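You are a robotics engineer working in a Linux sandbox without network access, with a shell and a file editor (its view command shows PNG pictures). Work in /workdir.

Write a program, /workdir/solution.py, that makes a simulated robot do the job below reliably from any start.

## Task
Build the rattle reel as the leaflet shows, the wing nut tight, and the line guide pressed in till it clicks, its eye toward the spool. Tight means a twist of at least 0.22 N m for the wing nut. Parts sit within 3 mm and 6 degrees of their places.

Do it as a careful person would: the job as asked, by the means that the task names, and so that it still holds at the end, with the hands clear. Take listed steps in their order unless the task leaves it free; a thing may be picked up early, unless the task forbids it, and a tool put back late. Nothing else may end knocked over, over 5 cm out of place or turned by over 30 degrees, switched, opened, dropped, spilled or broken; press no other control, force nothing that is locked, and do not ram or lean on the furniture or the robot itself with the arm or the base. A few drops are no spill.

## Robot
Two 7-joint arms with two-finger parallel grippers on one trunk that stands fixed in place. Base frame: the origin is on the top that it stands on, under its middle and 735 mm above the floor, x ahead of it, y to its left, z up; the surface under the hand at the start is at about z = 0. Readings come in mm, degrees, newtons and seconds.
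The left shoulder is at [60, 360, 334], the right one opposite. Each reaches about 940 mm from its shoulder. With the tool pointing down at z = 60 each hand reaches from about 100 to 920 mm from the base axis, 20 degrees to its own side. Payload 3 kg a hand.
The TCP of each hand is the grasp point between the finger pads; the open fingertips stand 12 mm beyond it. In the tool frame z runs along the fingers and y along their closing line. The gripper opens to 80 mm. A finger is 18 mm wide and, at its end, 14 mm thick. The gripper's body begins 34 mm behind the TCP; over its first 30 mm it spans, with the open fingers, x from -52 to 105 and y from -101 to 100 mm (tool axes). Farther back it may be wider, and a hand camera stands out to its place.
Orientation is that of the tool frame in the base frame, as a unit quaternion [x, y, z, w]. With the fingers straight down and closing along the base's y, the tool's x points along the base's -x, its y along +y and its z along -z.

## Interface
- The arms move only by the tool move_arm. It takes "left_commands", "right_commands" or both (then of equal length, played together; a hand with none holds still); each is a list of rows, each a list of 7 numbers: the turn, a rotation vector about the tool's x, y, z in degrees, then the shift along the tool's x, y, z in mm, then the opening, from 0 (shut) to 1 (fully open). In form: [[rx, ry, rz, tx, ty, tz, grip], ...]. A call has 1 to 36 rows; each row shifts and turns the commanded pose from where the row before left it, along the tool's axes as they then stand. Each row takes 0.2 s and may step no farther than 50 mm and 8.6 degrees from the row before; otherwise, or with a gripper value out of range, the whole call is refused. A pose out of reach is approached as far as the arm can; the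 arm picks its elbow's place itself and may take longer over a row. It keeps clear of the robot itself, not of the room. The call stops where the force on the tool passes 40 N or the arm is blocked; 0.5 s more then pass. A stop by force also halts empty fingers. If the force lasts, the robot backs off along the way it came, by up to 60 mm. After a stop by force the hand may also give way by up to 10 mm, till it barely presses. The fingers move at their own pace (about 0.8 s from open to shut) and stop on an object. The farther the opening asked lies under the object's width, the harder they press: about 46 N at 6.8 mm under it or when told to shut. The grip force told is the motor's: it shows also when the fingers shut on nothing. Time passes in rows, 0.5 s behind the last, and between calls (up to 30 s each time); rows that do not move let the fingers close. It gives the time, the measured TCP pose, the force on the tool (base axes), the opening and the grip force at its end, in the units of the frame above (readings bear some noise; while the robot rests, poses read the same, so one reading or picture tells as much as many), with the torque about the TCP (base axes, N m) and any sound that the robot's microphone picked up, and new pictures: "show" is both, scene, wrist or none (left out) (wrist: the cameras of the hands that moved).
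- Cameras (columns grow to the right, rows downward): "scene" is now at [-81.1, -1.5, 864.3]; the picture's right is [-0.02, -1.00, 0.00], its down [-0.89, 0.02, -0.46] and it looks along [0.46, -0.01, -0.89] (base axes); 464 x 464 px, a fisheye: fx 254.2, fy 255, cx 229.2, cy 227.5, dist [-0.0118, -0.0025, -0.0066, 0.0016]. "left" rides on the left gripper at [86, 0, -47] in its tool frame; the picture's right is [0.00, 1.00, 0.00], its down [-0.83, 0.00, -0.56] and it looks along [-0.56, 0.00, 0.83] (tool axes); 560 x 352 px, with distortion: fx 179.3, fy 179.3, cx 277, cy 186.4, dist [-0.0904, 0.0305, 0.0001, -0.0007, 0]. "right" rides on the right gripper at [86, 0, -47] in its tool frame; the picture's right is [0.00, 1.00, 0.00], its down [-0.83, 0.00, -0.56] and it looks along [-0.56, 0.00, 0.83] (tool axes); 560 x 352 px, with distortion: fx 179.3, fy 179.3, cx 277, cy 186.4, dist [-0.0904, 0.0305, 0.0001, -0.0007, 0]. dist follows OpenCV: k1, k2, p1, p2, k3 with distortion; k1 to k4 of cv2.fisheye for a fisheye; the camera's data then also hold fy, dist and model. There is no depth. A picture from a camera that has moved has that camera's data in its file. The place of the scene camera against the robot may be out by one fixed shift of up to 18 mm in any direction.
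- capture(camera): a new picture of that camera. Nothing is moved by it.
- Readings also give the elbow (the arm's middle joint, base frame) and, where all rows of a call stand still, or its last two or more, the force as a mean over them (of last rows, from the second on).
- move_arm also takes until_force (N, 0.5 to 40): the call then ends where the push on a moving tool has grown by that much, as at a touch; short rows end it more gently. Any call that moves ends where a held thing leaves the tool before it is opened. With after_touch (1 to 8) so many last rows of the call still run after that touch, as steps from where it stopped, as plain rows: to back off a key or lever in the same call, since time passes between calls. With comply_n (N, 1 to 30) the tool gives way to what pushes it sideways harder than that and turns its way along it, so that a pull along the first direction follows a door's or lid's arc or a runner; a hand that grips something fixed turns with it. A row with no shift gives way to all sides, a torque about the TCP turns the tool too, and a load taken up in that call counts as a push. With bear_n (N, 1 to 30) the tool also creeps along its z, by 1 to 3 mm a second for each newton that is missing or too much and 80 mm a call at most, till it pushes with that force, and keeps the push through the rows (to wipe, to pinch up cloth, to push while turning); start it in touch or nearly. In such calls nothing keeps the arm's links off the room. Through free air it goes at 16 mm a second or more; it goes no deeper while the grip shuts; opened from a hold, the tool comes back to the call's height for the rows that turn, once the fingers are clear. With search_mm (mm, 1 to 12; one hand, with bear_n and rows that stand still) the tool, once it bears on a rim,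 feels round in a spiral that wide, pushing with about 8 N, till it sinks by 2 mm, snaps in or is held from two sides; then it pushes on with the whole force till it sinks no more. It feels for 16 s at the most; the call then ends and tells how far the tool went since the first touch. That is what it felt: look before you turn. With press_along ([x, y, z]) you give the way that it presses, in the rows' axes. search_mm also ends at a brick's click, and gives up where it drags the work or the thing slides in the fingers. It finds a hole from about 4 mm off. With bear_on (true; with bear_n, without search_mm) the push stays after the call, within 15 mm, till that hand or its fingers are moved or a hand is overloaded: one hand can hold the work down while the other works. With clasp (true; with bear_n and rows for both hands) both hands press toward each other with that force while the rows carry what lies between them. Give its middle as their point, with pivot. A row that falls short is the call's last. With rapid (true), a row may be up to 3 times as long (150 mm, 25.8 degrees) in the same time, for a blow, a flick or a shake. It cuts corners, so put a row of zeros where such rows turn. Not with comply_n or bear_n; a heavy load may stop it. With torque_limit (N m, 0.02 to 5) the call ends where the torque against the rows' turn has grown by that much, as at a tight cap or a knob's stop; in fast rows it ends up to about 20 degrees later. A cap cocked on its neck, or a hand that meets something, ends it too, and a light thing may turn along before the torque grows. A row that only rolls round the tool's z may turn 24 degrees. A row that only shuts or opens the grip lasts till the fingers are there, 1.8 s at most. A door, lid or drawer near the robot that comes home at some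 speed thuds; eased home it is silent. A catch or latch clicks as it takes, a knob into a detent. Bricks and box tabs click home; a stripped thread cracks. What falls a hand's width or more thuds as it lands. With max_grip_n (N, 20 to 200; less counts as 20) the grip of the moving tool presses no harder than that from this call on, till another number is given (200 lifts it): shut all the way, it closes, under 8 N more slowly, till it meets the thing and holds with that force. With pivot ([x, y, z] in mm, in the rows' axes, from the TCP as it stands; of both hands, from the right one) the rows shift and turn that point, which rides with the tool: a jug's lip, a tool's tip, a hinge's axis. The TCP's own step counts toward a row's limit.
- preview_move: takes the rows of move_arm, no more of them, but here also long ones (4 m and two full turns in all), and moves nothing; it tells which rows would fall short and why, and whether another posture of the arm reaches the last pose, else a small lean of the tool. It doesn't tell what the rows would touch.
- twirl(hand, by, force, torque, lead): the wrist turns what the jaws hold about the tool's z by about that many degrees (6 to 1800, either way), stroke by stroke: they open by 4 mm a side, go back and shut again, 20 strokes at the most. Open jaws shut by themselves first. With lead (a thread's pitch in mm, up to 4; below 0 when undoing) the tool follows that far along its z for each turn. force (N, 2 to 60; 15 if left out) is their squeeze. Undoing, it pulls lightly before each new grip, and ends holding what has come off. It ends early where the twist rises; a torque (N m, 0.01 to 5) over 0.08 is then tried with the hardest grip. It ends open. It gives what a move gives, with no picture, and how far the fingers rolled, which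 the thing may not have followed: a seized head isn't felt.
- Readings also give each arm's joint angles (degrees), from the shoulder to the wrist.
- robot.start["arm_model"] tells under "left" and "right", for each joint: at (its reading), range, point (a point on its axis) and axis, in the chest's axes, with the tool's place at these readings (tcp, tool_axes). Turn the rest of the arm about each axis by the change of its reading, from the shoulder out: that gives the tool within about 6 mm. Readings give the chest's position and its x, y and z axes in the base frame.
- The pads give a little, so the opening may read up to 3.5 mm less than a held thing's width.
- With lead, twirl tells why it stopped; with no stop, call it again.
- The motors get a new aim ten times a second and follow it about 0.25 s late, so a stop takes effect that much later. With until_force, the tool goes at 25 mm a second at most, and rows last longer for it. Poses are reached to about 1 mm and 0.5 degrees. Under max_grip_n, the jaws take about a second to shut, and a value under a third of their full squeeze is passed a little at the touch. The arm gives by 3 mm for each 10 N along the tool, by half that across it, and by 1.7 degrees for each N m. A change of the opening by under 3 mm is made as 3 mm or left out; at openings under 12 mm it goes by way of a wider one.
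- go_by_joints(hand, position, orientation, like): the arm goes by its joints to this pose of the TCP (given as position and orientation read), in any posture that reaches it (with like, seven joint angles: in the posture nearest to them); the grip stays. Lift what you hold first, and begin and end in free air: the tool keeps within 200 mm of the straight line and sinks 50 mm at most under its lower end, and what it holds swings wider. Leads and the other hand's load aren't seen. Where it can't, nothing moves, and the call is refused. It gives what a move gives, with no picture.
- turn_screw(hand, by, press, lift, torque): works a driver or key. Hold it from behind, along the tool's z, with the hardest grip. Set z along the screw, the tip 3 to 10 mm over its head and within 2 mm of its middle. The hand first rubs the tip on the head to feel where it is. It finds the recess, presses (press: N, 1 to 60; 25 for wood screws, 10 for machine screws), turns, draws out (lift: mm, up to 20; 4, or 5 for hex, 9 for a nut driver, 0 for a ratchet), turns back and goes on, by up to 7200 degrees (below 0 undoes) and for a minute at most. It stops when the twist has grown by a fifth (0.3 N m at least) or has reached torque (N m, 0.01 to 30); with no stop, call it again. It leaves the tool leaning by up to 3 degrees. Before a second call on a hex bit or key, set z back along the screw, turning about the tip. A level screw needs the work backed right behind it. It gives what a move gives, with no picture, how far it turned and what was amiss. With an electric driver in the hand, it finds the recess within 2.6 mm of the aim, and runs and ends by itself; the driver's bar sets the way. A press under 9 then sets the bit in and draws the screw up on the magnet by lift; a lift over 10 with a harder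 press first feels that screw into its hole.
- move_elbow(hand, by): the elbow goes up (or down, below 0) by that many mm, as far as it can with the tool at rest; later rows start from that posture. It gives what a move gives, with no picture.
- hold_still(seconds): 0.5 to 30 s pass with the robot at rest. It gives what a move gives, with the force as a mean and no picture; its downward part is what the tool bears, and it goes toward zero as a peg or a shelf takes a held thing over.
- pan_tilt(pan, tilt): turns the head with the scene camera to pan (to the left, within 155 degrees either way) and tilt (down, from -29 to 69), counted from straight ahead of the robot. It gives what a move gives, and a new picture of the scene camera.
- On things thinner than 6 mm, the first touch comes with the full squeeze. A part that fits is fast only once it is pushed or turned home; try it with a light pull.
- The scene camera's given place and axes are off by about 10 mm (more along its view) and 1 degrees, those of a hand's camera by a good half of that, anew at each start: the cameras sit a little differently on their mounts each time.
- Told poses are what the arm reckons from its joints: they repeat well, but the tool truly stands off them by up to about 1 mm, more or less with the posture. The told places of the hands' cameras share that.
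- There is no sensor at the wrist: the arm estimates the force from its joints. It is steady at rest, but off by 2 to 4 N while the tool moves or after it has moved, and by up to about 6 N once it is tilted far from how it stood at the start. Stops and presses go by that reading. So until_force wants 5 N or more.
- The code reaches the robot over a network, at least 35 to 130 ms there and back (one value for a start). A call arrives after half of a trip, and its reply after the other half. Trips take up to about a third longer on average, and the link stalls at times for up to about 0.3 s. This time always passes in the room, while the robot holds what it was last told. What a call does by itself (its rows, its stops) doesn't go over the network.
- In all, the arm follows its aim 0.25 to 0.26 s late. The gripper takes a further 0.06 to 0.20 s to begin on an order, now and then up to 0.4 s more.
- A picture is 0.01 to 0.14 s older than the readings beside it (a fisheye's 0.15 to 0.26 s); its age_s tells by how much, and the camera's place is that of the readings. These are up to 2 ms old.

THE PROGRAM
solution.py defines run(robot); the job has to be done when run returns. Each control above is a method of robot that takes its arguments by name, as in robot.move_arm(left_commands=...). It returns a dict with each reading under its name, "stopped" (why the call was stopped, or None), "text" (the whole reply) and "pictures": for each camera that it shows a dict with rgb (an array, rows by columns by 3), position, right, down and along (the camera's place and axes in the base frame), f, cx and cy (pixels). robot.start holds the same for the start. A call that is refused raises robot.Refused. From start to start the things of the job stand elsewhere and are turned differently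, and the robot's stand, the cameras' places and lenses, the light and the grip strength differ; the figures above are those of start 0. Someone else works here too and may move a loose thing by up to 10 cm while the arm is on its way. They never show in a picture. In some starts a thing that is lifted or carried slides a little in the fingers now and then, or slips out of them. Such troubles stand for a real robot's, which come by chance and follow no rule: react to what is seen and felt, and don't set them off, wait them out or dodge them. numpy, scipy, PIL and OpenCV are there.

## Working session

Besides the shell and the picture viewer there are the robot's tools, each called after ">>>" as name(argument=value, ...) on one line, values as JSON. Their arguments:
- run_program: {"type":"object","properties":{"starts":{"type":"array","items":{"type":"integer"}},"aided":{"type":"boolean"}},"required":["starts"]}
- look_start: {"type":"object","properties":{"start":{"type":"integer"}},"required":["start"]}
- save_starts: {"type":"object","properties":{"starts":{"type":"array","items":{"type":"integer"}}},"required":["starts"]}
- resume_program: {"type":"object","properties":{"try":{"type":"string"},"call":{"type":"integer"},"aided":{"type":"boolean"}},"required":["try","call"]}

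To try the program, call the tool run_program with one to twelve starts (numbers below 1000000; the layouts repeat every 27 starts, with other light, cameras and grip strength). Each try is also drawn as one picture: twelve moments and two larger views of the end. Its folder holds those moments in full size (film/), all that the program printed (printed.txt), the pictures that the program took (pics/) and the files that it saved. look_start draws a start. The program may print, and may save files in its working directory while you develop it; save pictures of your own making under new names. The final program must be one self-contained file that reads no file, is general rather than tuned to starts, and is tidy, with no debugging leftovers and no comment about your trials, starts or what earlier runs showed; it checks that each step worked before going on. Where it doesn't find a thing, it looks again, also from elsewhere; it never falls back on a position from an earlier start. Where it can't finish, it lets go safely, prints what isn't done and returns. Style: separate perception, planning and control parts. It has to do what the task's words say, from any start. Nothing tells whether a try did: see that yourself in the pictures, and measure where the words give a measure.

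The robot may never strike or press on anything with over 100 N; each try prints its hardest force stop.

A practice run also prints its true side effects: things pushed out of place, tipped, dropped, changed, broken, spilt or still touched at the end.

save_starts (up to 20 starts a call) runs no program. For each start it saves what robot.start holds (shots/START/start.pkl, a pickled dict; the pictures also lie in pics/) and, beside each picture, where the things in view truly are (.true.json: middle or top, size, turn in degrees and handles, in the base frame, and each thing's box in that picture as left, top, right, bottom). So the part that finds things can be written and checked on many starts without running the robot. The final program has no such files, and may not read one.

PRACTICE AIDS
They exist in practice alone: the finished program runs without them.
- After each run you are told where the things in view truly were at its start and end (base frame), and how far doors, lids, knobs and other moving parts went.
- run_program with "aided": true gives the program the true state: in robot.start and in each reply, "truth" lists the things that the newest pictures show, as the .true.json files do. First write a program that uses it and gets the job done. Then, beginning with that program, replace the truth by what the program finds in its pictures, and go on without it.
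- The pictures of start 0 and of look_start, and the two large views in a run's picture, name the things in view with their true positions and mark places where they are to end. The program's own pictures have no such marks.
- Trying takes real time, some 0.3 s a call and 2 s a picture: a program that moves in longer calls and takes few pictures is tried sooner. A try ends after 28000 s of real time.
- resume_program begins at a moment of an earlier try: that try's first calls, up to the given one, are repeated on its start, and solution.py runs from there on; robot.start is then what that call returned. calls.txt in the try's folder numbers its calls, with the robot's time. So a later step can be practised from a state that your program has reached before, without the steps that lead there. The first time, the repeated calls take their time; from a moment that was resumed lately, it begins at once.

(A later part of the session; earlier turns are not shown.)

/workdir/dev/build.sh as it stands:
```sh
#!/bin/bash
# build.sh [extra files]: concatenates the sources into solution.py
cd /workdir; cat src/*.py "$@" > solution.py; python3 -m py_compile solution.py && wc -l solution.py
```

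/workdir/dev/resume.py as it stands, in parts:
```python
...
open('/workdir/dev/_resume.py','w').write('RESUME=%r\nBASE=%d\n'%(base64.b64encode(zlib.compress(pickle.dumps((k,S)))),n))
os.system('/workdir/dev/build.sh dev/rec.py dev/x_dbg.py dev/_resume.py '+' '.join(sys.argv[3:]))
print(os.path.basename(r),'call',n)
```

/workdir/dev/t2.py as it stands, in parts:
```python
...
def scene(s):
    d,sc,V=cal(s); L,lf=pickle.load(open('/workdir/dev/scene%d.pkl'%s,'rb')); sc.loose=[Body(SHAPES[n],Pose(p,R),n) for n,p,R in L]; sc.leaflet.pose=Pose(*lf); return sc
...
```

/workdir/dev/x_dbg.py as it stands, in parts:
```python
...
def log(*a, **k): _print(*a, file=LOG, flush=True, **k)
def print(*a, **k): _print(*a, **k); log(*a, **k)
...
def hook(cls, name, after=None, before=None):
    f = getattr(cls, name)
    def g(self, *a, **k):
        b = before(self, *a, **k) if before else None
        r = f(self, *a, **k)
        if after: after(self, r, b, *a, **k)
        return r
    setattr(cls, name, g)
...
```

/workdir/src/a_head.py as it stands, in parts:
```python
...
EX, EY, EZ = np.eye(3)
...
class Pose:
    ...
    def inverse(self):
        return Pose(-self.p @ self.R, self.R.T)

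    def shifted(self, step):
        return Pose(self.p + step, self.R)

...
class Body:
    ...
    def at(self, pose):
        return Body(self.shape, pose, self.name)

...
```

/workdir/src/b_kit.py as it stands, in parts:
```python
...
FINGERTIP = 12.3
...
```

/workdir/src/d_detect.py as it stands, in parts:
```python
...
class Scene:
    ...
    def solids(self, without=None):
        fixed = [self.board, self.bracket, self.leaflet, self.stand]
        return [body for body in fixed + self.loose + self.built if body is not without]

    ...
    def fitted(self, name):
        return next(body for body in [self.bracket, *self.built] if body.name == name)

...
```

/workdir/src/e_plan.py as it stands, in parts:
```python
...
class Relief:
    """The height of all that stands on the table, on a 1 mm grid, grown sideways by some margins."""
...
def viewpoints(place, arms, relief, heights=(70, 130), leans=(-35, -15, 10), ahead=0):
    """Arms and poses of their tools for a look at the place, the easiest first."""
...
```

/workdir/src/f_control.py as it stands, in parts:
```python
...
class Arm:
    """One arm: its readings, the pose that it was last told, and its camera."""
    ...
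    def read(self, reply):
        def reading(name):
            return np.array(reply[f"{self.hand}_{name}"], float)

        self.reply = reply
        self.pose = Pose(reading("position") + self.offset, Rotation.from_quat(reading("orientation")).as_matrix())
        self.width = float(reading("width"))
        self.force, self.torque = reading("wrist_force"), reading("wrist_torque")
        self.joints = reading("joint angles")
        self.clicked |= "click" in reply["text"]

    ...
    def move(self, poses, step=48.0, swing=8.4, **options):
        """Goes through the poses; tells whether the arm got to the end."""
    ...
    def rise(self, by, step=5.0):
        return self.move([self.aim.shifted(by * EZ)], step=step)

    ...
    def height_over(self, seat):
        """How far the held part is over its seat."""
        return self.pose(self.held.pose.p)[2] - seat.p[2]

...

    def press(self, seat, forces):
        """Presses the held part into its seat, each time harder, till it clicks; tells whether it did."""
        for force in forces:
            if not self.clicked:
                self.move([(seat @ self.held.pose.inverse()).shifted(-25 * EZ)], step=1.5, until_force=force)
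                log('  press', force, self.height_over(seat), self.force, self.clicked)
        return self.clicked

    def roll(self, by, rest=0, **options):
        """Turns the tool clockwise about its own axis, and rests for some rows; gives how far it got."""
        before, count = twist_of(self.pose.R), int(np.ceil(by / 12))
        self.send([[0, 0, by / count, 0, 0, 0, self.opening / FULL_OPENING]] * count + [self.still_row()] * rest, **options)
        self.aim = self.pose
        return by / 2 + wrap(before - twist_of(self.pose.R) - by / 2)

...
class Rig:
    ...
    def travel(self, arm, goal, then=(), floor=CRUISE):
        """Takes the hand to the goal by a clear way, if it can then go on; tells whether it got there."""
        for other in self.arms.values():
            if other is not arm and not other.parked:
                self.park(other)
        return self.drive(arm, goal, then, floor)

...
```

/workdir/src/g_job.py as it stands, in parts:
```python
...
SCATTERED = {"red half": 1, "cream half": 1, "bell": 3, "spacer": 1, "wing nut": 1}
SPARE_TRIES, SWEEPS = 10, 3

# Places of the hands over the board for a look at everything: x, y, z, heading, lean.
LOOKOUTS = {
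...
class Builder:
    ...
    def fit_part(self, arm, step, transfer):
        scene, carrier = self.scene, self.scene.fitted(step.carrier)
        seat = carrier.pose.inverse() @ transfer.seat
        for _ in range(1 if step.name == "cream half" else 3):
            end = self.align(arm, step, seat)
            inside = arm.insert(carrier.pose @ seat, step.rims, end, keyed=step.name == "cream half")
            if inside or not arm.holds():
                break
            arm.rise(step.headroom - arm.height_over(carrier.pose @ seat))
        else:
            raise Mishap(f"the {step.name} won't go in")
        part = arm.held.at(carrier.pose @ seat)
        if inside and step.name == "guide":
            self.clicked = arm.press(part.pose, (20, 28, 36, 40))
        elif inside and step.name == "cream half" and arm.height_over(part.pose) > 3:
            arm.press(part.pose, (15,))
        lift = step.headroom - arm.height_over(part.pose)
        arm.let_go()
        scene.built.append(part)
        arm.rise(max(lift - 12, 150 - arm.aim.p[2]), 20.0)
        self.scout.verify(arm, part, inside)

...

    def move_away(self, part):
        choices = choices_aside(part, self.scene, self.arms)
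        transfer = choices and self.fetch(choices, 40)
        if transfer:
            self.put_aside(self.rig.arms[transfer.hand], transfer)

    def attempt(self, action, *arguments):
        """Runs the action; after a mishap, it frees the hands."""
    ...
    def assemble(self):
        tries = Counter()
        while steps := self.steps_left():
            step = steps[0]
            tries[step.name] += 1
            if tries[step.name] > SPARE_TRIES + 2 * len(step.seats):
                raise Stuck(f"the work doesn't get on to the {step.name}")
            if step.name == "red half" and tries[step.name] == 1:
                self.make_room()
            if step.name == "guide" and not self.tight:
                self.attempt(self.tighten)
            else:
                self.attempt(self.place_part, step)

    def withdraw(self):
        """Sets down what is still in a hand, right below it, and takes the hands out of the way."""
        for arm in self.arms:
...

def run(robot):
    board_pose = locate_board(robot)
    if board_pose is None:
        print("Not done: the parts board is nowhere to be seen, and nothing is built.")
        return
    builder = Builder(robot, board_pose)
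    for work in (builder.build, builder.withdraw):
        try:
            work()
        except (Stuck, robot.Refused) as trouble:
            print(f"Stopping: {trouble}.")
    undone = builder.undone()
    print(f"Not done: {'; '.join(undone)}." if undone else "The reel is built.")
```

```bash
cd /workdir && cut -c1-170 runs/030_start6/log.txt | head -70
```

```text
12 place_part cream half call 361 t 576 short 0
  stance 0.98 1 2
  stance 0.80 0 2
  stance 0.86 1 2
  stance 0.88 0 2
  stance 0.95 0 2
  stance 0.97 0 2
 take l c0.1 lean 0 hd -52>-109 fall 0 agr 0.82 moved [0.4 0.  0.1] w 25.0/26
 held 0.76 end 0.0 d [-0.2 -0.2 -0.8] [-0.1  0.1 -0.1] off [-0.5  0.5 -0.5] yaw 78.2
 seen True 0.77 n432 [-0.1  0.2  0.3] true (array([ 0.9, -0.2,  0.1]), -101.0, 0)
13 place_part washer call 385 t 617 short 0
 take l c0.5 lean 0 hd -120>-90 fall 3 agr 0.81 moved [-0.1  0.4  0. ] w 23.8/26
 held 0.69 end 4.8 d [-0.3 -0.2 -0.6] [0.  1.3 0. ] off [-0.7  0.5 -0.5] 
 seen True 0.79 n102 [ 0.2 -0.2 -0.3] true (array([ 1.2, -0.5, -0.1]), -16.0, 0)
14 place_part wing nut call 403 t 638 short 0
 take l c0.4 lean 2 hd -24>-75 fall 0 agr 0.69 moved [-1.4  0.1 -0. ] w 17.0/18
 held 0.64 end 1.5 d [-0.2 -0.   0.4] [-0.1  3.2 -1.1] off [-0.8  0.6 -0.4] 
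  touch holding [-0.5 -0.3  5.7] F [-0.6  0.   0.7]
 seen True 0.73 n227 [-0.2  0.1  0.1] true (array([ 0.2, -0.5, -0.6]), 105.0, 0)
15 tighten  call 423 t 663 short 0
  stroke False 133 [ 303.9 -215.2  137.9] [-1.3  2.2  3.4] 0.16 16.8 [  59.5 -110.2]
  stroke False 174 [ 303.6 -214.6  136.9] [-0.2 -2.4  0.5] 0.09 17.0 [  56.9 -105.1]
  stroke False 179 [ 303.7 -214.3  136.7] [0.3 0.2 0.1] 0.0 16.8 [  57.4 -104.2]
  stroke False 179 [ 304.  -214.3  136.2] [-1.2 -0.6 -0.2] 0.1 16.8 [  56.8 -103.3]
  stroke False 180 [ 303.8 -214.1  135.4] [-0.6 -0.3 -1.5] 0.15 17.0 [  56.5 -103.3]
  stroke False 180 [ 303.3 -214.4  135.3] [-0.8 -1.7 -0.4] 0.04 16.8 [  56.6 -103.9]
  stroke False 180 [ 303.5 -214.6  134.6] [-1.   1.3 -0.5] -0.06 16.8 [  56.5 -104.7]
  stroke False 179 [ 303.6 -214.6  133.7] [-2.  -0.9  0.3] 0.01 16.8 [  56.6 -103.5]
  stroke False 180 [ 303.9 -214.8  133.4] [-2.8 -2.2 -1.5] 0.07 16.8 [  57.1 -103.8]
  stroke False 180 [ 303.9 -214.4  132.2] [-0.8 -1.5 -1.8] -0.07 16.8 [  56.5 -103.7]
  stroke False 180 [ 303.8 -214.7  132. ] [-1.  -0.5 -0.7] 0.06 16.8 [  57.1 -103.7]
  stroke False 180 [ 304.  -214.5  131.2] [-1.8 -1.2 -0.3] 0.05 16.8 [  56.6 -103.9]
  stroke True 118 [ 303.  -214.2  130.5] [-0.8 -2.9 -0.8] 0.59 17.0 [ 46.2 -47. ]
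  screwed True 2222 0.14
 seen True 0.57 n163 [ 0.1 -0.  -0.1] true (array([-0.5, -0.7, -1.5]), 78.0, 0)
15 place_part guide call 507 t 874 short 0
 take l c2.5 lean 30 hd -89>-90 fall 0 agr 0.62 moved [ 0.3  0.4 -0. ] w 11.8/13
 held 0.60 end 3.0 d [-1.2 -0.1 -0.4] [0.3 1.8 0.8] off [ 0.1 -0.3 -0.2] 
  touch holding [-1.2 -0.1  9.7] F [-2.1 -0.2  0.5]
  touch holding [-0.1  0.1  9.7] F [-2.5  2.   2. ]
  touch holding [-0.4 -0.1  9.8] F [-1.2  1.5  1.3]
  touch holding [-0.5 -0.6  9.8] F [-1.1  0.3  1.7]
  touch holding [-0.4 -0.5  9.9] F [-3.1  0.   2.6]
  press 20 1.126500491155518 [-2.4  0.6  2.4] False
  ODD 533 ['heard: snap'] ['heard']
  press 28 -0.43851429657173213 [-2.5  0.3  1.2] False
  press 36 -1.148801528053454 [-2.3 -0.1  0. ] False
  press 40 -1.3783151155991433 [-3.5  1.4  0.6] False
 seen True 0.77 n164 [ 0.   0.1 -0.5] true (array([ 0.9,  0. , -1.1]), -43.0, 0)
END call 541 t 930 short 0 ["the guide hasn't clicked"]
```

```bash
cd /workdir && python3 - <<'EOF'
p='src/f_control.py'; s=open(p).read()
s=s.replace('''self.clicked |= "click" in reply["text"]''','''self.clicked |= any(sound in str(reply.get("heard")) for sound in ("click", "snap"))''')
old=s[s.index('    def press(self'):s.index('    def roll(self')]
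s=s.replace(old,'''    def press(self, place, forces):
        """Presses down past the place, each time harder, till something clicks; tells whether it did."""
        for force in forces:
            if not self.clicked:
                self.move([place.shifted(-22 * EZ)], step=1.5, until_force=force)
        return self.clicked

''')
open(p,'w').write(s)
p='src/g_job.py'; s=open(p).read()
s=s.replace('''        part = arm.held.at(carrier.pose @ seat)
        if inside and step.name == "guide":
            self.clicked = arm.press(part.pose, (20, 28, 36, 40))
        elif inside and step.name == "cream half" and arm.height_over(part.pose) > 3:
            arm.press(part.pose, (15,))
''','''        part = arm.held.at(carrier.pose @ seat)
        if inside and step.name == "guide":
            self.clicked = arm.press(part.pose @ arm.held.pose.inverse(), PRESSES)
        elif inside and step.name == "cream half" and arm.height_over(part.pose) > 3:
            arm.press(part.pose @ arm.held.pose.inverse(), (15,))
''')
s=s.replace("SPARE_TRIES, SWEEPS = 10, 3\n","SPARE_TRIES, SWEEPS = 10, 3\nPRESSES = (22, 30, 36, 40)\n")
s=s.replace('''    def move_away(self''','''    def push_guide(self):
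        """Presses on the guide's eye with the shut fingers."""
        guide = self.scene.fitted("guide")
        top = np.array([*guide.pose.p[:2], guide.highest])
        for arm, pose in viewpoints(top, self.arms, Relief(self.scene.solids(guide)), (FINGERTIP + 8,), (0,)):
            arm.opening = 0.0
            if self.rig.travel(arm, pose.shifted(20 * EZ), [pose]):
                arm.clicked = False
                arm.move([pose], step=5.0)
                self.clicked = arm.press(pose.shifted(-8 * EZ), PRESSES)
                arm.rise(60, 20.0)
                return

    def move_away(self''')
s=s.replace('''                self.attempt(self.place_part, step)
''','''                self.attempt(self.place_part, step)
        if not self.clicked:
            self.push_guide()
''')
open(p,'w').write(s)
p='dev/x_dbg.py'; s=open(p).read()
s=s.replace("def run(robot):","hook(Arm, 'move', lambda arm, r, b, poses, **k: k.get('until_force', 0) > 8 and log('  press', k['until_force'], arm.pose.p, arm.clicked), None) if 0 else None\n_mv = Arm.move\ndef _move(arm, poses, *a, **k):\n    r = _mv(arm, poses, *a, **k)\n    if k.get('until_force', 0) > 8: log('  press', k['until_force'], arm.pose.p, arm.clicked)\n    elif not r and 'until_force' not in k: print('  STOP', arm.robot.n, arm.pose.p, (arm.reply['stopped'] or 'reach')[:90])\n    return r\nArm.move = _move\ndef run(robot):")
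s=s.replace("hook(Arm, 'move', lambda arm, r, b, poses, **k: k.get('until_force', 0) > 8 and log('  press', k['until_force'], arm.pose.p, arm.clicked), None) if 0 else None\n","")
open(p,'w').write(s)
EOF
dev/build.sh dev/rec.py dev/x_dbg.py
```

```text
2277 solution.py
```

>>> run_program(starts=[0,2,5,7,8,23], aided=true)

```text
start 0: the program ran to its end; ended at 507 s after 210 calls; force stops 0; side effects: none; picture: runs/031_start0/film.png
truly, at the start (base frame, mm): spool bushing middle [377.0, -111.0, 47.0], turned -45.0 degrees; red spool half middle [176.0, -250.0, 31.0], turned -33.0 degrees; cream spool half middle [238.0, 26.0, 24.0], turned -45.0 degrees; reel bell middle [479.0, -337.0, 21.0], turned 136.0 degrees; reel bell middle [469.0, -466.0, 9.0], turned -80.0 degrees; reel bell middle [635.0, -277.0, 9.0], turned -77.0 degrees; spool rung middle [451.0, -249.0, 42.0], turned -45.0 degrees; spool rung middle [487.0, -284.0, 42.0], turned -45.0 degrees; spool rung middle [522.0, -320.0, 42.0], turned -45.0 degrees; spool rung middle [490.0, -210.0, 42.0], turned -45.0 degrees; spool rung middle [525.0, -245.0, 42.0], turned -45.0 degrees; spool rung middle [561.0, -281.0, 42.0], turned -45.0 degrees; drag washer middle [419.0, -153.0, 22.0], turned -45.0 degrees; wing nut middle [497.0, -428.0, 10.0], turned 123.0 degrees; line guide middle [430.0, -411.0, 49.0], turned -45.0 degrees; reel leaflet middle [503.0, 30.0, 133.0], turned -47.0 degrees
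truly, at the end (base frame, mm): spool bushing middle [303.0, -216.0, 78.0], turned -62.0 degrees; red spool half middle [303.0, -216.0, 65.0], turned -168.0 degrees; cream spool half middle [238.0, 25.0, 24.0], turned -45.0 degrees; reel bell middle [479.0, -337.0, 21.0], turned 136.0 degrees; reel bell middle [635.0, -277.0, 9.0], turned -77.0 degrees; spool rung middle [451.0, -249.0, 42.0], turned -45.0 degrees; spool rung middle [487.0, -284.0, 42.0], turned -45.0 degrees; spool rung middle [522.0, -320.0, 42.0], turned -45.0 degrees; spool rung middle [490.0, -210.0, 42.0], turned -45.0 degrees; spool rung middle [525.0, -245.0, 42.0], turned -45.0 degrees; spool rung middle [561.0, -281.0, 42.0], turned -45.0 degrees; drag washer middle [419.0, -153.0, 22.0], turned -45.0 degrees; wing nut middle [497.0, -428.0, 10.0], turned 123.0 degrees; line guide middle [430.0, -411.0, 49.0], turned -45.0 degrees; reel parts board middle [320.0, -168.0, 18.0], turned -45.0 degrees; orange cloth middle [659.0, -479.0, 22.0], its own corners [[566.0, -492.0, 13.0], [646.0, -501.0, 1.0], [671.0, -584.0, 20.0], [679.0, -371.0, 1.0]], 25% lying open
Trying again: no bell is seen where a hand can take it.
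Trying again: no bell is seen where a hand can take it.
Trying again: no bell is seen where a hand can take it.
Trying again: no bell is seen where a hand can take it.
Trying again: no bell is seen where a hand can take it.
Trying again: no bell is seen where a hand can take it.
Trying again: no bell is seen where a hand can take it.
Trying again: no bell is seen where a hand can take it.
Trying again: no bell is seen where a hand can take it.
Trying again: no bell is seen where a hand can take it.
Trying again: no bell is seen where a hand can take it.
Trying again: no bell is seen where a hand can take it.
Trying again: no bell is seen where a hand can take it.
Trying again: no bell is seen where a hand can take it.
Trying again: no bell is seen where a hand can take it.
Trying again: no bell is seen where a hand can take it.
FAIL at 3 call 210 le     raise Stuck(f"the work doesn't get on to the {step.name}") <run_path>.Stuck: the work doesn't get on to the bell

start 2: the program ran to its end; ended at 534 s after 305 calls; force stops 0; side effects: none; picture: runs/031_start2/film.png
truly, at the start (base frame, mm): spool spacer middle [180.0, -211.0, 18.0], turned 25.0 degrees; spool bushing middle [377.0, -111.0, 47.0], turned -45.0 degrees; red spool half middle [98.0, -134.0, 34.0], turned -145.0 degrees; cream spool half middle [181.0, 23.0, 24.0], turned -179.0 degrees; reel bell middle [447.0, -351.0, 21.0], turned -158.0 degrees; reel bell middle [278.0, -351.0, 7.0], turned -29.0 degrees; reel bell middle [487.0, -441.0, 9.0], turned -96.0 degrees; spool rung middle [451.0, -249.0, 42.0], turned -45.0 degrees; spool rung middle [487.0, -284.0, 42.0], turned -45.0 degrees; spool rung middle [522.0, -320.0, 42.0], turned -45.0 degrees; spool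 rung middle [490.0, -210.0, 42.0], turned -45.0 degrees; spool rung middle [525.0, -245.0, 42.0], turned -45.0 degrees; spool rung middle [561.0, -281.0, 42.0], turned -45.0 degrees; drag washer middle [419.0, -153.0, 22.0], turned -45.0 degrees; wing nut middle [598.0, -257.0, 22.0], turned -41.0 degrees; line guide middle [430.0, -411.0, 49.0], turned -45.0 degrees
truly, at the end (base frame, mm): spool bushing middle [304.0, -214.0, 78.0], turned -56.0 degrees; red spool half middle [304.0, -213.0, 65.0], turned -46.0 degrees; cream spool half middle [181.0, 23.0, 24.0], turned -179.0 degrees; reel bell middle [289.0, -229.0, 64.0], turned -143.0 degrees; reel bell middle [299.0, -192.0, 64.0], turned -64.0 degrees; reel bell middle [487.0, -441.0, 9.0], turned -96.0 degrees; spool rung middle [451.0, -249.0, 42.0], turned -45.0 degrees; spool rung middle [487.0, -284.0, 42.0], turned -45.0 degrees; spool rung middle [522.0, -320.0, 42.0], turned -45.0 degrees; spool rung middle [490.0, -210.0, 42.0], turned -45.0 degrees; spool rung middle [525.0, -245.0, 42.0], turned -45.0 degrees; spool rung middle [561.0, -281.0, 42.0], turned -45.0 degrees; drag washer middle [419.0, -153.0, 22.0], turned -45.0 degrees; wing nut middle [598.0, -257.0, 22.0], turned -41.0 degrees; line guide middle [430.0, -411.0, 49.0], turned -45.0 degrees; orange cloth middle [659.0, -479.0, 22.0], its own corners [[566.0, -492.0, 13.0], [646.0, -501.0, 1.0], [671.0, -584.0, 20.0], [679.0, -371.0, 1.0]], 25% lying open
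  STOP 37 [ 269.2 -214.6  149.8] stopped in row 4 (left hand): the held thing left the tool; the commanded pose is now the 
Trying again: the spacer slipped out of the fingers.
Trying again: the fingers missed the bell.
Trying again: the fingers missed the bell.
Trying again: no bell is seen where a hand can take it.
Trying again: no bell is seen where a hand can take it.
Trying again: no bell is seen where a hand can take it.
Trying again: no bell is seen where a hand can take it.
Trying again: no bell is seen where a hand can take it.
Trying again: no bell is seen where a hand can take it.
Trying again: no bell is seen where a hand can take it.
Trying again: no bell is seen where a hand can take it.
Trying again: no bell is seen where a hand can take it.
Trying again: no bell is seen where a hand can take it.
Trying again: no bell is seen where a hand can take it.
FAIL at 5 call 305 le     raise Stuck(f"the work doesn't get on to the {step.name}") <run_path>.Stuck: the work doesn't get on to the bell

start 5: the program ran to its end; ended at 484 s after 234 calls; force stops 0; side effects: none; picture: runs/031_start5/film.png
truly, at the start (base frame, mm): spool spacer middle [320.0, -19.0, 18.0], turned 29.0 degrees; spool bushing middle [377.0, -111.0, 47.0], turned -45.0 degrees; red spool half middle [144.0, -69.0, 34.0], turned -45.0 degrees; cream spool half middle [238.0, 26.0, 24.0], turned -45.0 degrees; reel bell middle [336.0, -397.0, 9.0], turned 113.0 degrees; reel bell middle [554.0, -369.0, 9.0], turned -18.0 degrees; reel bell middle [467.0, -452.0, 9.0], turned 113.0 degrees; spool rung middle [451.0, -249.0, 42.0], turned -45.0 degrees; spool rung middle [487.0, -284.0, 42.0], turned -45.0 degrees; spool rung middle [522.0, -320.0, 42.0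], turned -45.0 degrees; spool rung middle [490.0, -210.0, 42.0], turned -45.0 degrees; spool rung middle [525.0, -245.0, 42.0], turned -45.0 degrees; spool rung middle [561.0, -281.0, 42.0], turned -45.0 degrees; drag washer middle [419.0, -153.0, 22.0], turned -45.0 degrees; wing nut middle [245.0, -256.0, 22.0], turned -33.0 degrees; line guide middle [430.0, -411.0, 49.0], turned -45.0 degrees
truly, at the end (base frame, mm): spool bushing middle [303.0, -215.0, 78.0], turned -35.0 degrees; red spool half middle [303.0, -215.0, 65.0], turned -45.0 degrees; cream spool half middle [238.0, 25.0, 24.0], turned -45.0 degrees; reel bell middle [287.0, -230.0, 64.0], turned 111.0 degrees; reel bell middle [554.0, -369.0, 9.0], turned -18.0 degrees; reel bell middle [467.0, -452.0, 9.0], turned 113.0 degrees; spool rung middle [451.0, -249.0, 42.0], turned -45.0 degrees; spool rung middle [487.0, -284.0, 42.0], turned -45.0 degrees; spool rung middle [522.0, -320.0, 42.0], turned -45.0 degrees; spool rung middle [490.0, -210.0, 42.0], turned -45.0 degrees; spool rung middle [525.0, -245.0, 42.0], turned -45.0 degrees; spool rung middle [561.0, -281.0, 42.0], turned -45.0 degrees; drag washer middle [419.0, -153.0, 22.0], turned -45.0 degrees; wing nut middle [391.0, -350.0, 22.0], turned -111.0 degrees; line guide middle [430.0, -411.0, 49.0], turned -45.0 degrees; orange cloth middle [659.0, -479.0, 22.0], its own corners [[566.0, -492.0, 13.0], [646.0, -501.0, 1.0], [671.0, -584.0, 20.0], [679.0, -371.0, 1.0]], 25% lying open
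Trying again: no bell is seen where a hand can take it.
Trying again: no bell is seen where a hand can take it.
Trying again: no bell is seen where a hand can take it.
Trying again: no bell is seen where a hand can take it.
Trying again: no bell is seen where a hand can take it.
Trying again: no bell is seen where a hand can take it.
Trying again: no bell is seen where a hand can take it.
Trying again: no bell is seen where a hand can take it.
Trying again: no bell is seen where a hand can take it.
Trying again: no bell is seen where a hand can take it.
Trying again: no bell is seen where a hand can take it.
Trying again: no bell is seen where a hand can take it.
Trying again: no bell is seen where a hand can take it.
Trying again: no bell is seen where a hand can take it.
Trying again: no bell is seen where a hand can take it.
FAIL at 4 call 234 le     raise Stuck(f"the work doesn't get on to the {step.name}") <run_path>.Stuck: the work doesn't get on to the bell

start 7: the program ran to its end; ended at 408 s after 238 calls; force stops 0; side effects: none; picture: runs/031_start7/film.png
truly, at the start (base frame, mm): spool spacer middle [449.0, -107.0, 18.0], turned 44.0 degrees; spool bushing middle [377.0, -111.0, 47.0], turned -45.0 degrees; red spool half middle [224.0, -312.0, 30.0], turned -63.0 degrees; cream spool half middle [193.0, -2.0, 24.0], turned -71.0 degrees; reel bell middle [157.0, -233.0, 9.0], turned -77.0 degrees; reel bell middle [345.0, -447.0, 7.0], turned -78.0 degrees; reel bell middle [405.0, -242.0, 21.0], turned -53.0 degrees; spool rung middle [451.0, -249.0, 42.0], turned -45.0 degrees; spool rung middle [487.0, -284.0, 42.0], turned -45.0 degrees; spool rung middle [522.0, -320.0, 42.0], turned -45.0 degrees; spool rung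 middle [490.0, -210.0, 42.0], turned -45.0 degrees; spool rung middle [525.0, -245.0, 42.0], turned -45.0 degrees; spool rung middle [561.0, -281.0, 42.0], turned -45.0 degrees; drag washer middle [419.0, -153.0, 22.0], turned -45.0 degrees; wing nut middle [410.0, -304.0, 22.0], turned 91.0 degrees; line guide middle [430.0, -411.0, 49.0], turned -45.0 degrees
truly, at the end (base frame, mm): spool bushing middle [304.0, -215.0, 78.0], turned -46.0 degrees; red spool half middle [304.0, -215.0, 65.0], turned -44.0 degrees; cream spool half middle [193.0, -2.0, 24.0], turned -71.0 degrees; reel bell middle [345.0, -447.0, 7.0], turned -78.0 degrees; reel bell middle [289.0, -231.0, 64.0], turned -20.0 degrees; spool rung middle [451.0, -249.0, 42.0], turned -45.0 degrees; spool rung middle [487.0, -284.0, 42.0], turned -45.0 degrees; spool rung middle [522.0, -320.0, 42.0], turned -45.0 degrees; spool rung middle [490.0, -210.0, 42.0], turned -45.0 degrees; spool rung middle [525.0, -245.0, 42.0], turned -45.0 degrees; spool rung middle [561.0, -281.0, 42.0], turned -45.0 degrees; drag washer middle [419.0, -153.0, 22.0], turned -45.0 degrees; wing nut middle [291.0, -54.0, 22.0], turned -120.0 degrees; line guide middle [430.0, -411.0, 49.0], turned -45.0 degrees; reel bracket middle [287.0, -199.0, 70.0], turned -45.0 degrees; reel parts board middle [320.0, -168.0, 18.0], turned -45.0 degrees
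Trying again: no bell is seen where a hand can take it.
Trying again: no bell is seen where a hand can take it.
Trying again: no bell is seen where a hand can take it.
Trying again: no bell is seen where a hand can take it.
Trying again: no bell is seen where a hand can take it.
Trying again: no bell is seen where a hand can take it.
Trying again: no bell is seen where a hand can take it.
Trying again: no bell is seen where a hand can take it.
Trying again: no bell is seen where a hand can take it.
Trying again: no bell is seen where a hand can take it.
Trying again: no bell is seen where a hand can take it.
Trying again: no bell is seen where a hand can take it.
Trying again: no bell is seen where a hand can take it.
Trying again: no bell is seen where a hand can take it.
FAIL at 5 call 238 le     raise Stuck(f"the work doesn't get on to the {step.name}") <run_path>.Stuck: the work doesn't get on to the bell

start 8: the program ran to its end; ended at 539 s after 253 calls; force stops 0; side effects: none; picture: runs/031_start8/film.png
truly, at the start (base frame, mm): spool spacer middle [298.0, -104.0, 18.0], turned 158.0 degrees; spool bushing middle [377.0, -111.0, 47.0], turned -45.0 degrees; red spool half middle [84.0, -117.0, 34.0], turned -75.0 degrees; cream spool half middle [210.0, 36.0, 24.0], turned -173.0 degrees; reel bell middle [499.0, -160.0, 21.0], turned -64.0 degrees; reel bell middle [651.0, -296.0, 9.0], turned -45.0 degrees; reel bell middle [573.0, -366.0, 9.0], turned -25.0 degrees; spool rung middle [451.0, -249.0, 42.0], turned -45.0 degrees; spool rung middle [487.0, -284.0, 42.0], turned -45.0 degrees; spool rung middle [522.0, -320.0, 42.0], turned -45.0 degrees; spool rung middle [490.0, -210.0, 42.0], turned -45.0 degrees;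 spool rung middle [525.0, -245.0, 42.0], turned -45.0 degrees; spool rung middle [561.0, -281.0, 42.0], turned -45.0 degrees; drag washer middle [419.0, -153.0, 22.0], turned -45.0 degrees; wing nut middle [215.0, -301.0, 7.0], turned 122.0 degrees; line guide middle [430.0, -411.0, 49.0], turned -45.0 degrees
truly, at the end (base frame, mm): red spool half middle [303.0, -213.0, 65.0], turned -162.0 degrees; cream spool half middle [210.0, 36.0, 24.0], turned -173.0 degrees; reel bell middle [288.0, -230.0, 64.0], turned 109.0 degrees; reel bell middle [651.0, -296.0, 9.0], turned -45.0 degrees; reel bell middle [573.0, -366.0, 9.0], turned -25.0 degrees; spool rung middle [451.0, -249.0, 42.0], turned -45.0 degrees; spool rung middle [487.0, -284.0, 42.0], turned -45.0 degrees; spool rung middle [522.0, -319.0, 42.0], turned -45.0 degrees; spool rung middle [490.0, -210.0, 42.0], turned -45.0 degrees; spool rung middle [525.0, -245.0, 42.0], turned -45.0 degrees; spool rung middle [561.0, -281.0, 42.0], turned -45.0 degrees; drag washer middle [419.0, -153.0, 22.0], turned -45.0 degrees; wing nut middle [212.0, -290.0, 9.0], turned 63.0 degrees; line guide middle [430.0, -411.0, 49.0], turned -45.0 degrees; orange cloth middle [659.0, -479.0, 22.0], its own corners [[566.0, -492.0, 13.0], [646.0, -501.0, 1.0], [671.0, -584.0, 20.0], [679.0, -371.0, 1.0]], 25% lying open; reel leaflet middle [509.0, 19.0, 133.0], turned -42.0 degrees
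Trying again: the fingers missed the wing nut.
Trying again: no bell is seen where a hand can take it.
Trying again: no bell is seen where a hand can take it.
Trying again: no bell is seen where a hand can take it.
Trying again: no bell is seen where a hand can take it.
Trying again: no bell is seen where a hand can take it.
Trying again: no bell is seen where a hand can take it.
Trying again: no bell is seen where a hand can take it.
Trying again: no bell is seen where a hand can take it.
Trying again: no bell is seen where a hand can take it.
Trying again: no bell is seen where a hand can take it.
Trying again: no bell is seen where a hand can take it.
Trying again: no bell is seen where a hand can take it.
Trying again: no bell is seen where a hand can take it.
Trying again: no bell is seen where a hand can take it.
FAIL at 4 call 253 le     raise Stuck(f"the work doesn't get on to the {step.name}") <run_path>.Stuck: the work doesn't get on to the bell

start 23: the program ran to its end; ended at 526 s after 289 calls; force stops 0; side effects: none; picture: runs/031_start23/film.png
truly, at the start (base frame, mm): spool spacer middle [386.0, -335.0, 18.0], turned 121.0 degrees; spool bushing middle [377.0, -111.0, 47.0], turned -45.0 degrees; red spool half middle [222.0, -291.0, 31.0], turned -129.0 degrees; cream spool half middle [238.0, 26.0, 24.0], turned -45.0 degrees; reel bell middle [454.0, -187.0, 21.0], turned -29.0 degrees; reel bell middle [373.0, -178.0, 21.0], turned 53.0 degrees; reel bell middle [494.0, -334.0, 21.0], turned 146.0 degrees; spool rung middle [451.0, -249.0, 42.0], turned -45.0 degrees; spool rung middle [487.0, -284.0, 42.0], turned -45.0 degrees; spool rung middle [522.0, -320.0, 42.0], turned -45.0 degrees; spool rung middle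 [490.0, -210.0, 42.0], turned -45.0 degrees; spool rung middle [525.0, -245.0, 42.0], turned -45.0 degrees; spool rung middle [561.0, -281.0, 42.0], turned -45.0 degrees; drag washer middle [419.0, -153.0, 22.0], turned -45.0 degrees; wing nut middle [577.0, -328.0, 13.0], turned 108.0 degrees; line guide middle [430.0, -411.0, 49.0], turned -45.0 degrees
truly, at the end (base frame, mm): spool bushing middle [303.0, -215.0, 78.0], turned -54.0 degrees; red spool half middle [303.0, -216.0, 65.0], turned -165.0 degrees; cream spool half middle [238.0, 26.0, 24.0], turned -45.0 degrees; reel bell middle [298.0, -195.0, 64.0], turned -72.0 degrees; reel bell middle [288.0, -231.0, 64.0], turned -20.0 degrees; reel bell middle [494.0, -334.0, 21.0], turned 146.0 degrees; spool rung middle [451.0, -249.0, 42.0], turned -45.0 degrees; spool rung middle [522.0, -320.0, 42.0], turned -45.0 degrees; spool rung middle [490.0, -210.0, 42.0], turned -45.0 degrees; spool rung middle [525.0, -245.0, 42.0], turned -45.0 degrees; spool rung middle [561.0, -281.0, 42.0], turned -45.0 degrees; drag washer middle [419.0, -153.0, 22.0], turned -45.0 degrees; wing nut middle [577.0, -328.0, 13.0], turned 108.0 degrees; line guide middle [430.0, -411.0, 49.0], turned -45.0 degrees; orange cloth middle [659.0, -479.0, 22.0], its own corners [[566.0, -492.0, 13.0], [646.0, -501.0, 1.0], [671.0, -584.0, 20.0], [679.0, -371.0, 1.0]], 25% lying open; reel parts board middle [320.0, -168.0, 18.0], turned -45.0 degrees
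The bell was felt to go in, but can't be seen there.
Trying again: no bell is seen where a hand can take it.
Trying again: no bell is seen where a hand can take it.
Trying again: no bell is seen where a hand can take it.
Trying again: no bell is seen where a hand can take it.
Trying again: no bell is seen where a hand can take it.
Trying again: no bell is seen where a hand can take it.
Trying again: no bell is seen where a hand can take it.
Trying again: no bell is seen where a hand can take it.
Trying again: no bell is seen where a hand can take it.
Trying again: no bell is seen where a hand can take it.
Trying again: no bell is seen where a hand can take it.
Trying again: no bell is seen where a hand can take it.
Trying again: no bell is seen where a hand can take it.
Trying again: no bell is seen where a hand can take it.
FAIL at 5 call 289 le     raise Stuck(f"the work doesn't get on to the {step.name}") <run_path>.Stuck: the work doesn't get on to the bell
```

```bash
cd /workdir; ls; ls dev src runs | head -120; wc -l src/*.py
```

```text
__pycache__
dev
pics
runs
shots
solution.py
src
start0
dev:
_last.py
_resume.py
ba.py
base0.py
build.sh
cal.pkl
e1.py
lv.py
m1.py
m2.py
m3.py
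o1.txt
o2.txt
off.py
pv.py
reach.pkl
rec.py
resume.py
scene0.pkl
scene12.pkl
scene2.pkl
scene21.pkl
scene23.pkl
scene24.pkl
scene3.pkl
scene7.pkl
scene8.pkl
scene9.pkl
src_bak1
t.py
t1.py
t2.py
t3.py
t_board.py
t_cal.py
t_find.py
t_hand.py
t_hand2.py
t_j4.py
t_plan.py
t_top.py
tools.py
up.py
x_data.py
x_dbg.py
x_e.py
x_hand.py
x_probe.py
x_reach.py

runs:
002_start1
004_start0
005_start0
006_start0
007_start7
008_start3
008_start8
009_start5
010_start0
010_start12
010_start2
010_start21
010_start23
010_start24
010_start3
010_start7
010_start8
010_start9
011_start8
012_start5
013_start5
014_start5
015_start5
016_start5
016_start6
017_start6
018_start5
018_start6
019_start5
020_start5
021_start5
022_start6
023_start6
024_start6
025_start6
026_start6
027_start6
028_start6
029_start6
030_start6
031_start0
031_start2
031_start23
031_start5
031_start7
031_start8

src:
a_head.py
b_kit.py
c_vision.py
d_detect.py
e_plan.py
f_control.py
g_job.py
   270 src/a_head.py
   166 src/b_kit.py
   245 src/c_vision.py
   314 src/d_detect.py
   457 src/e_plan.py
   296 src/f_control.py
   421 src/g_job.py
  2169 total
```

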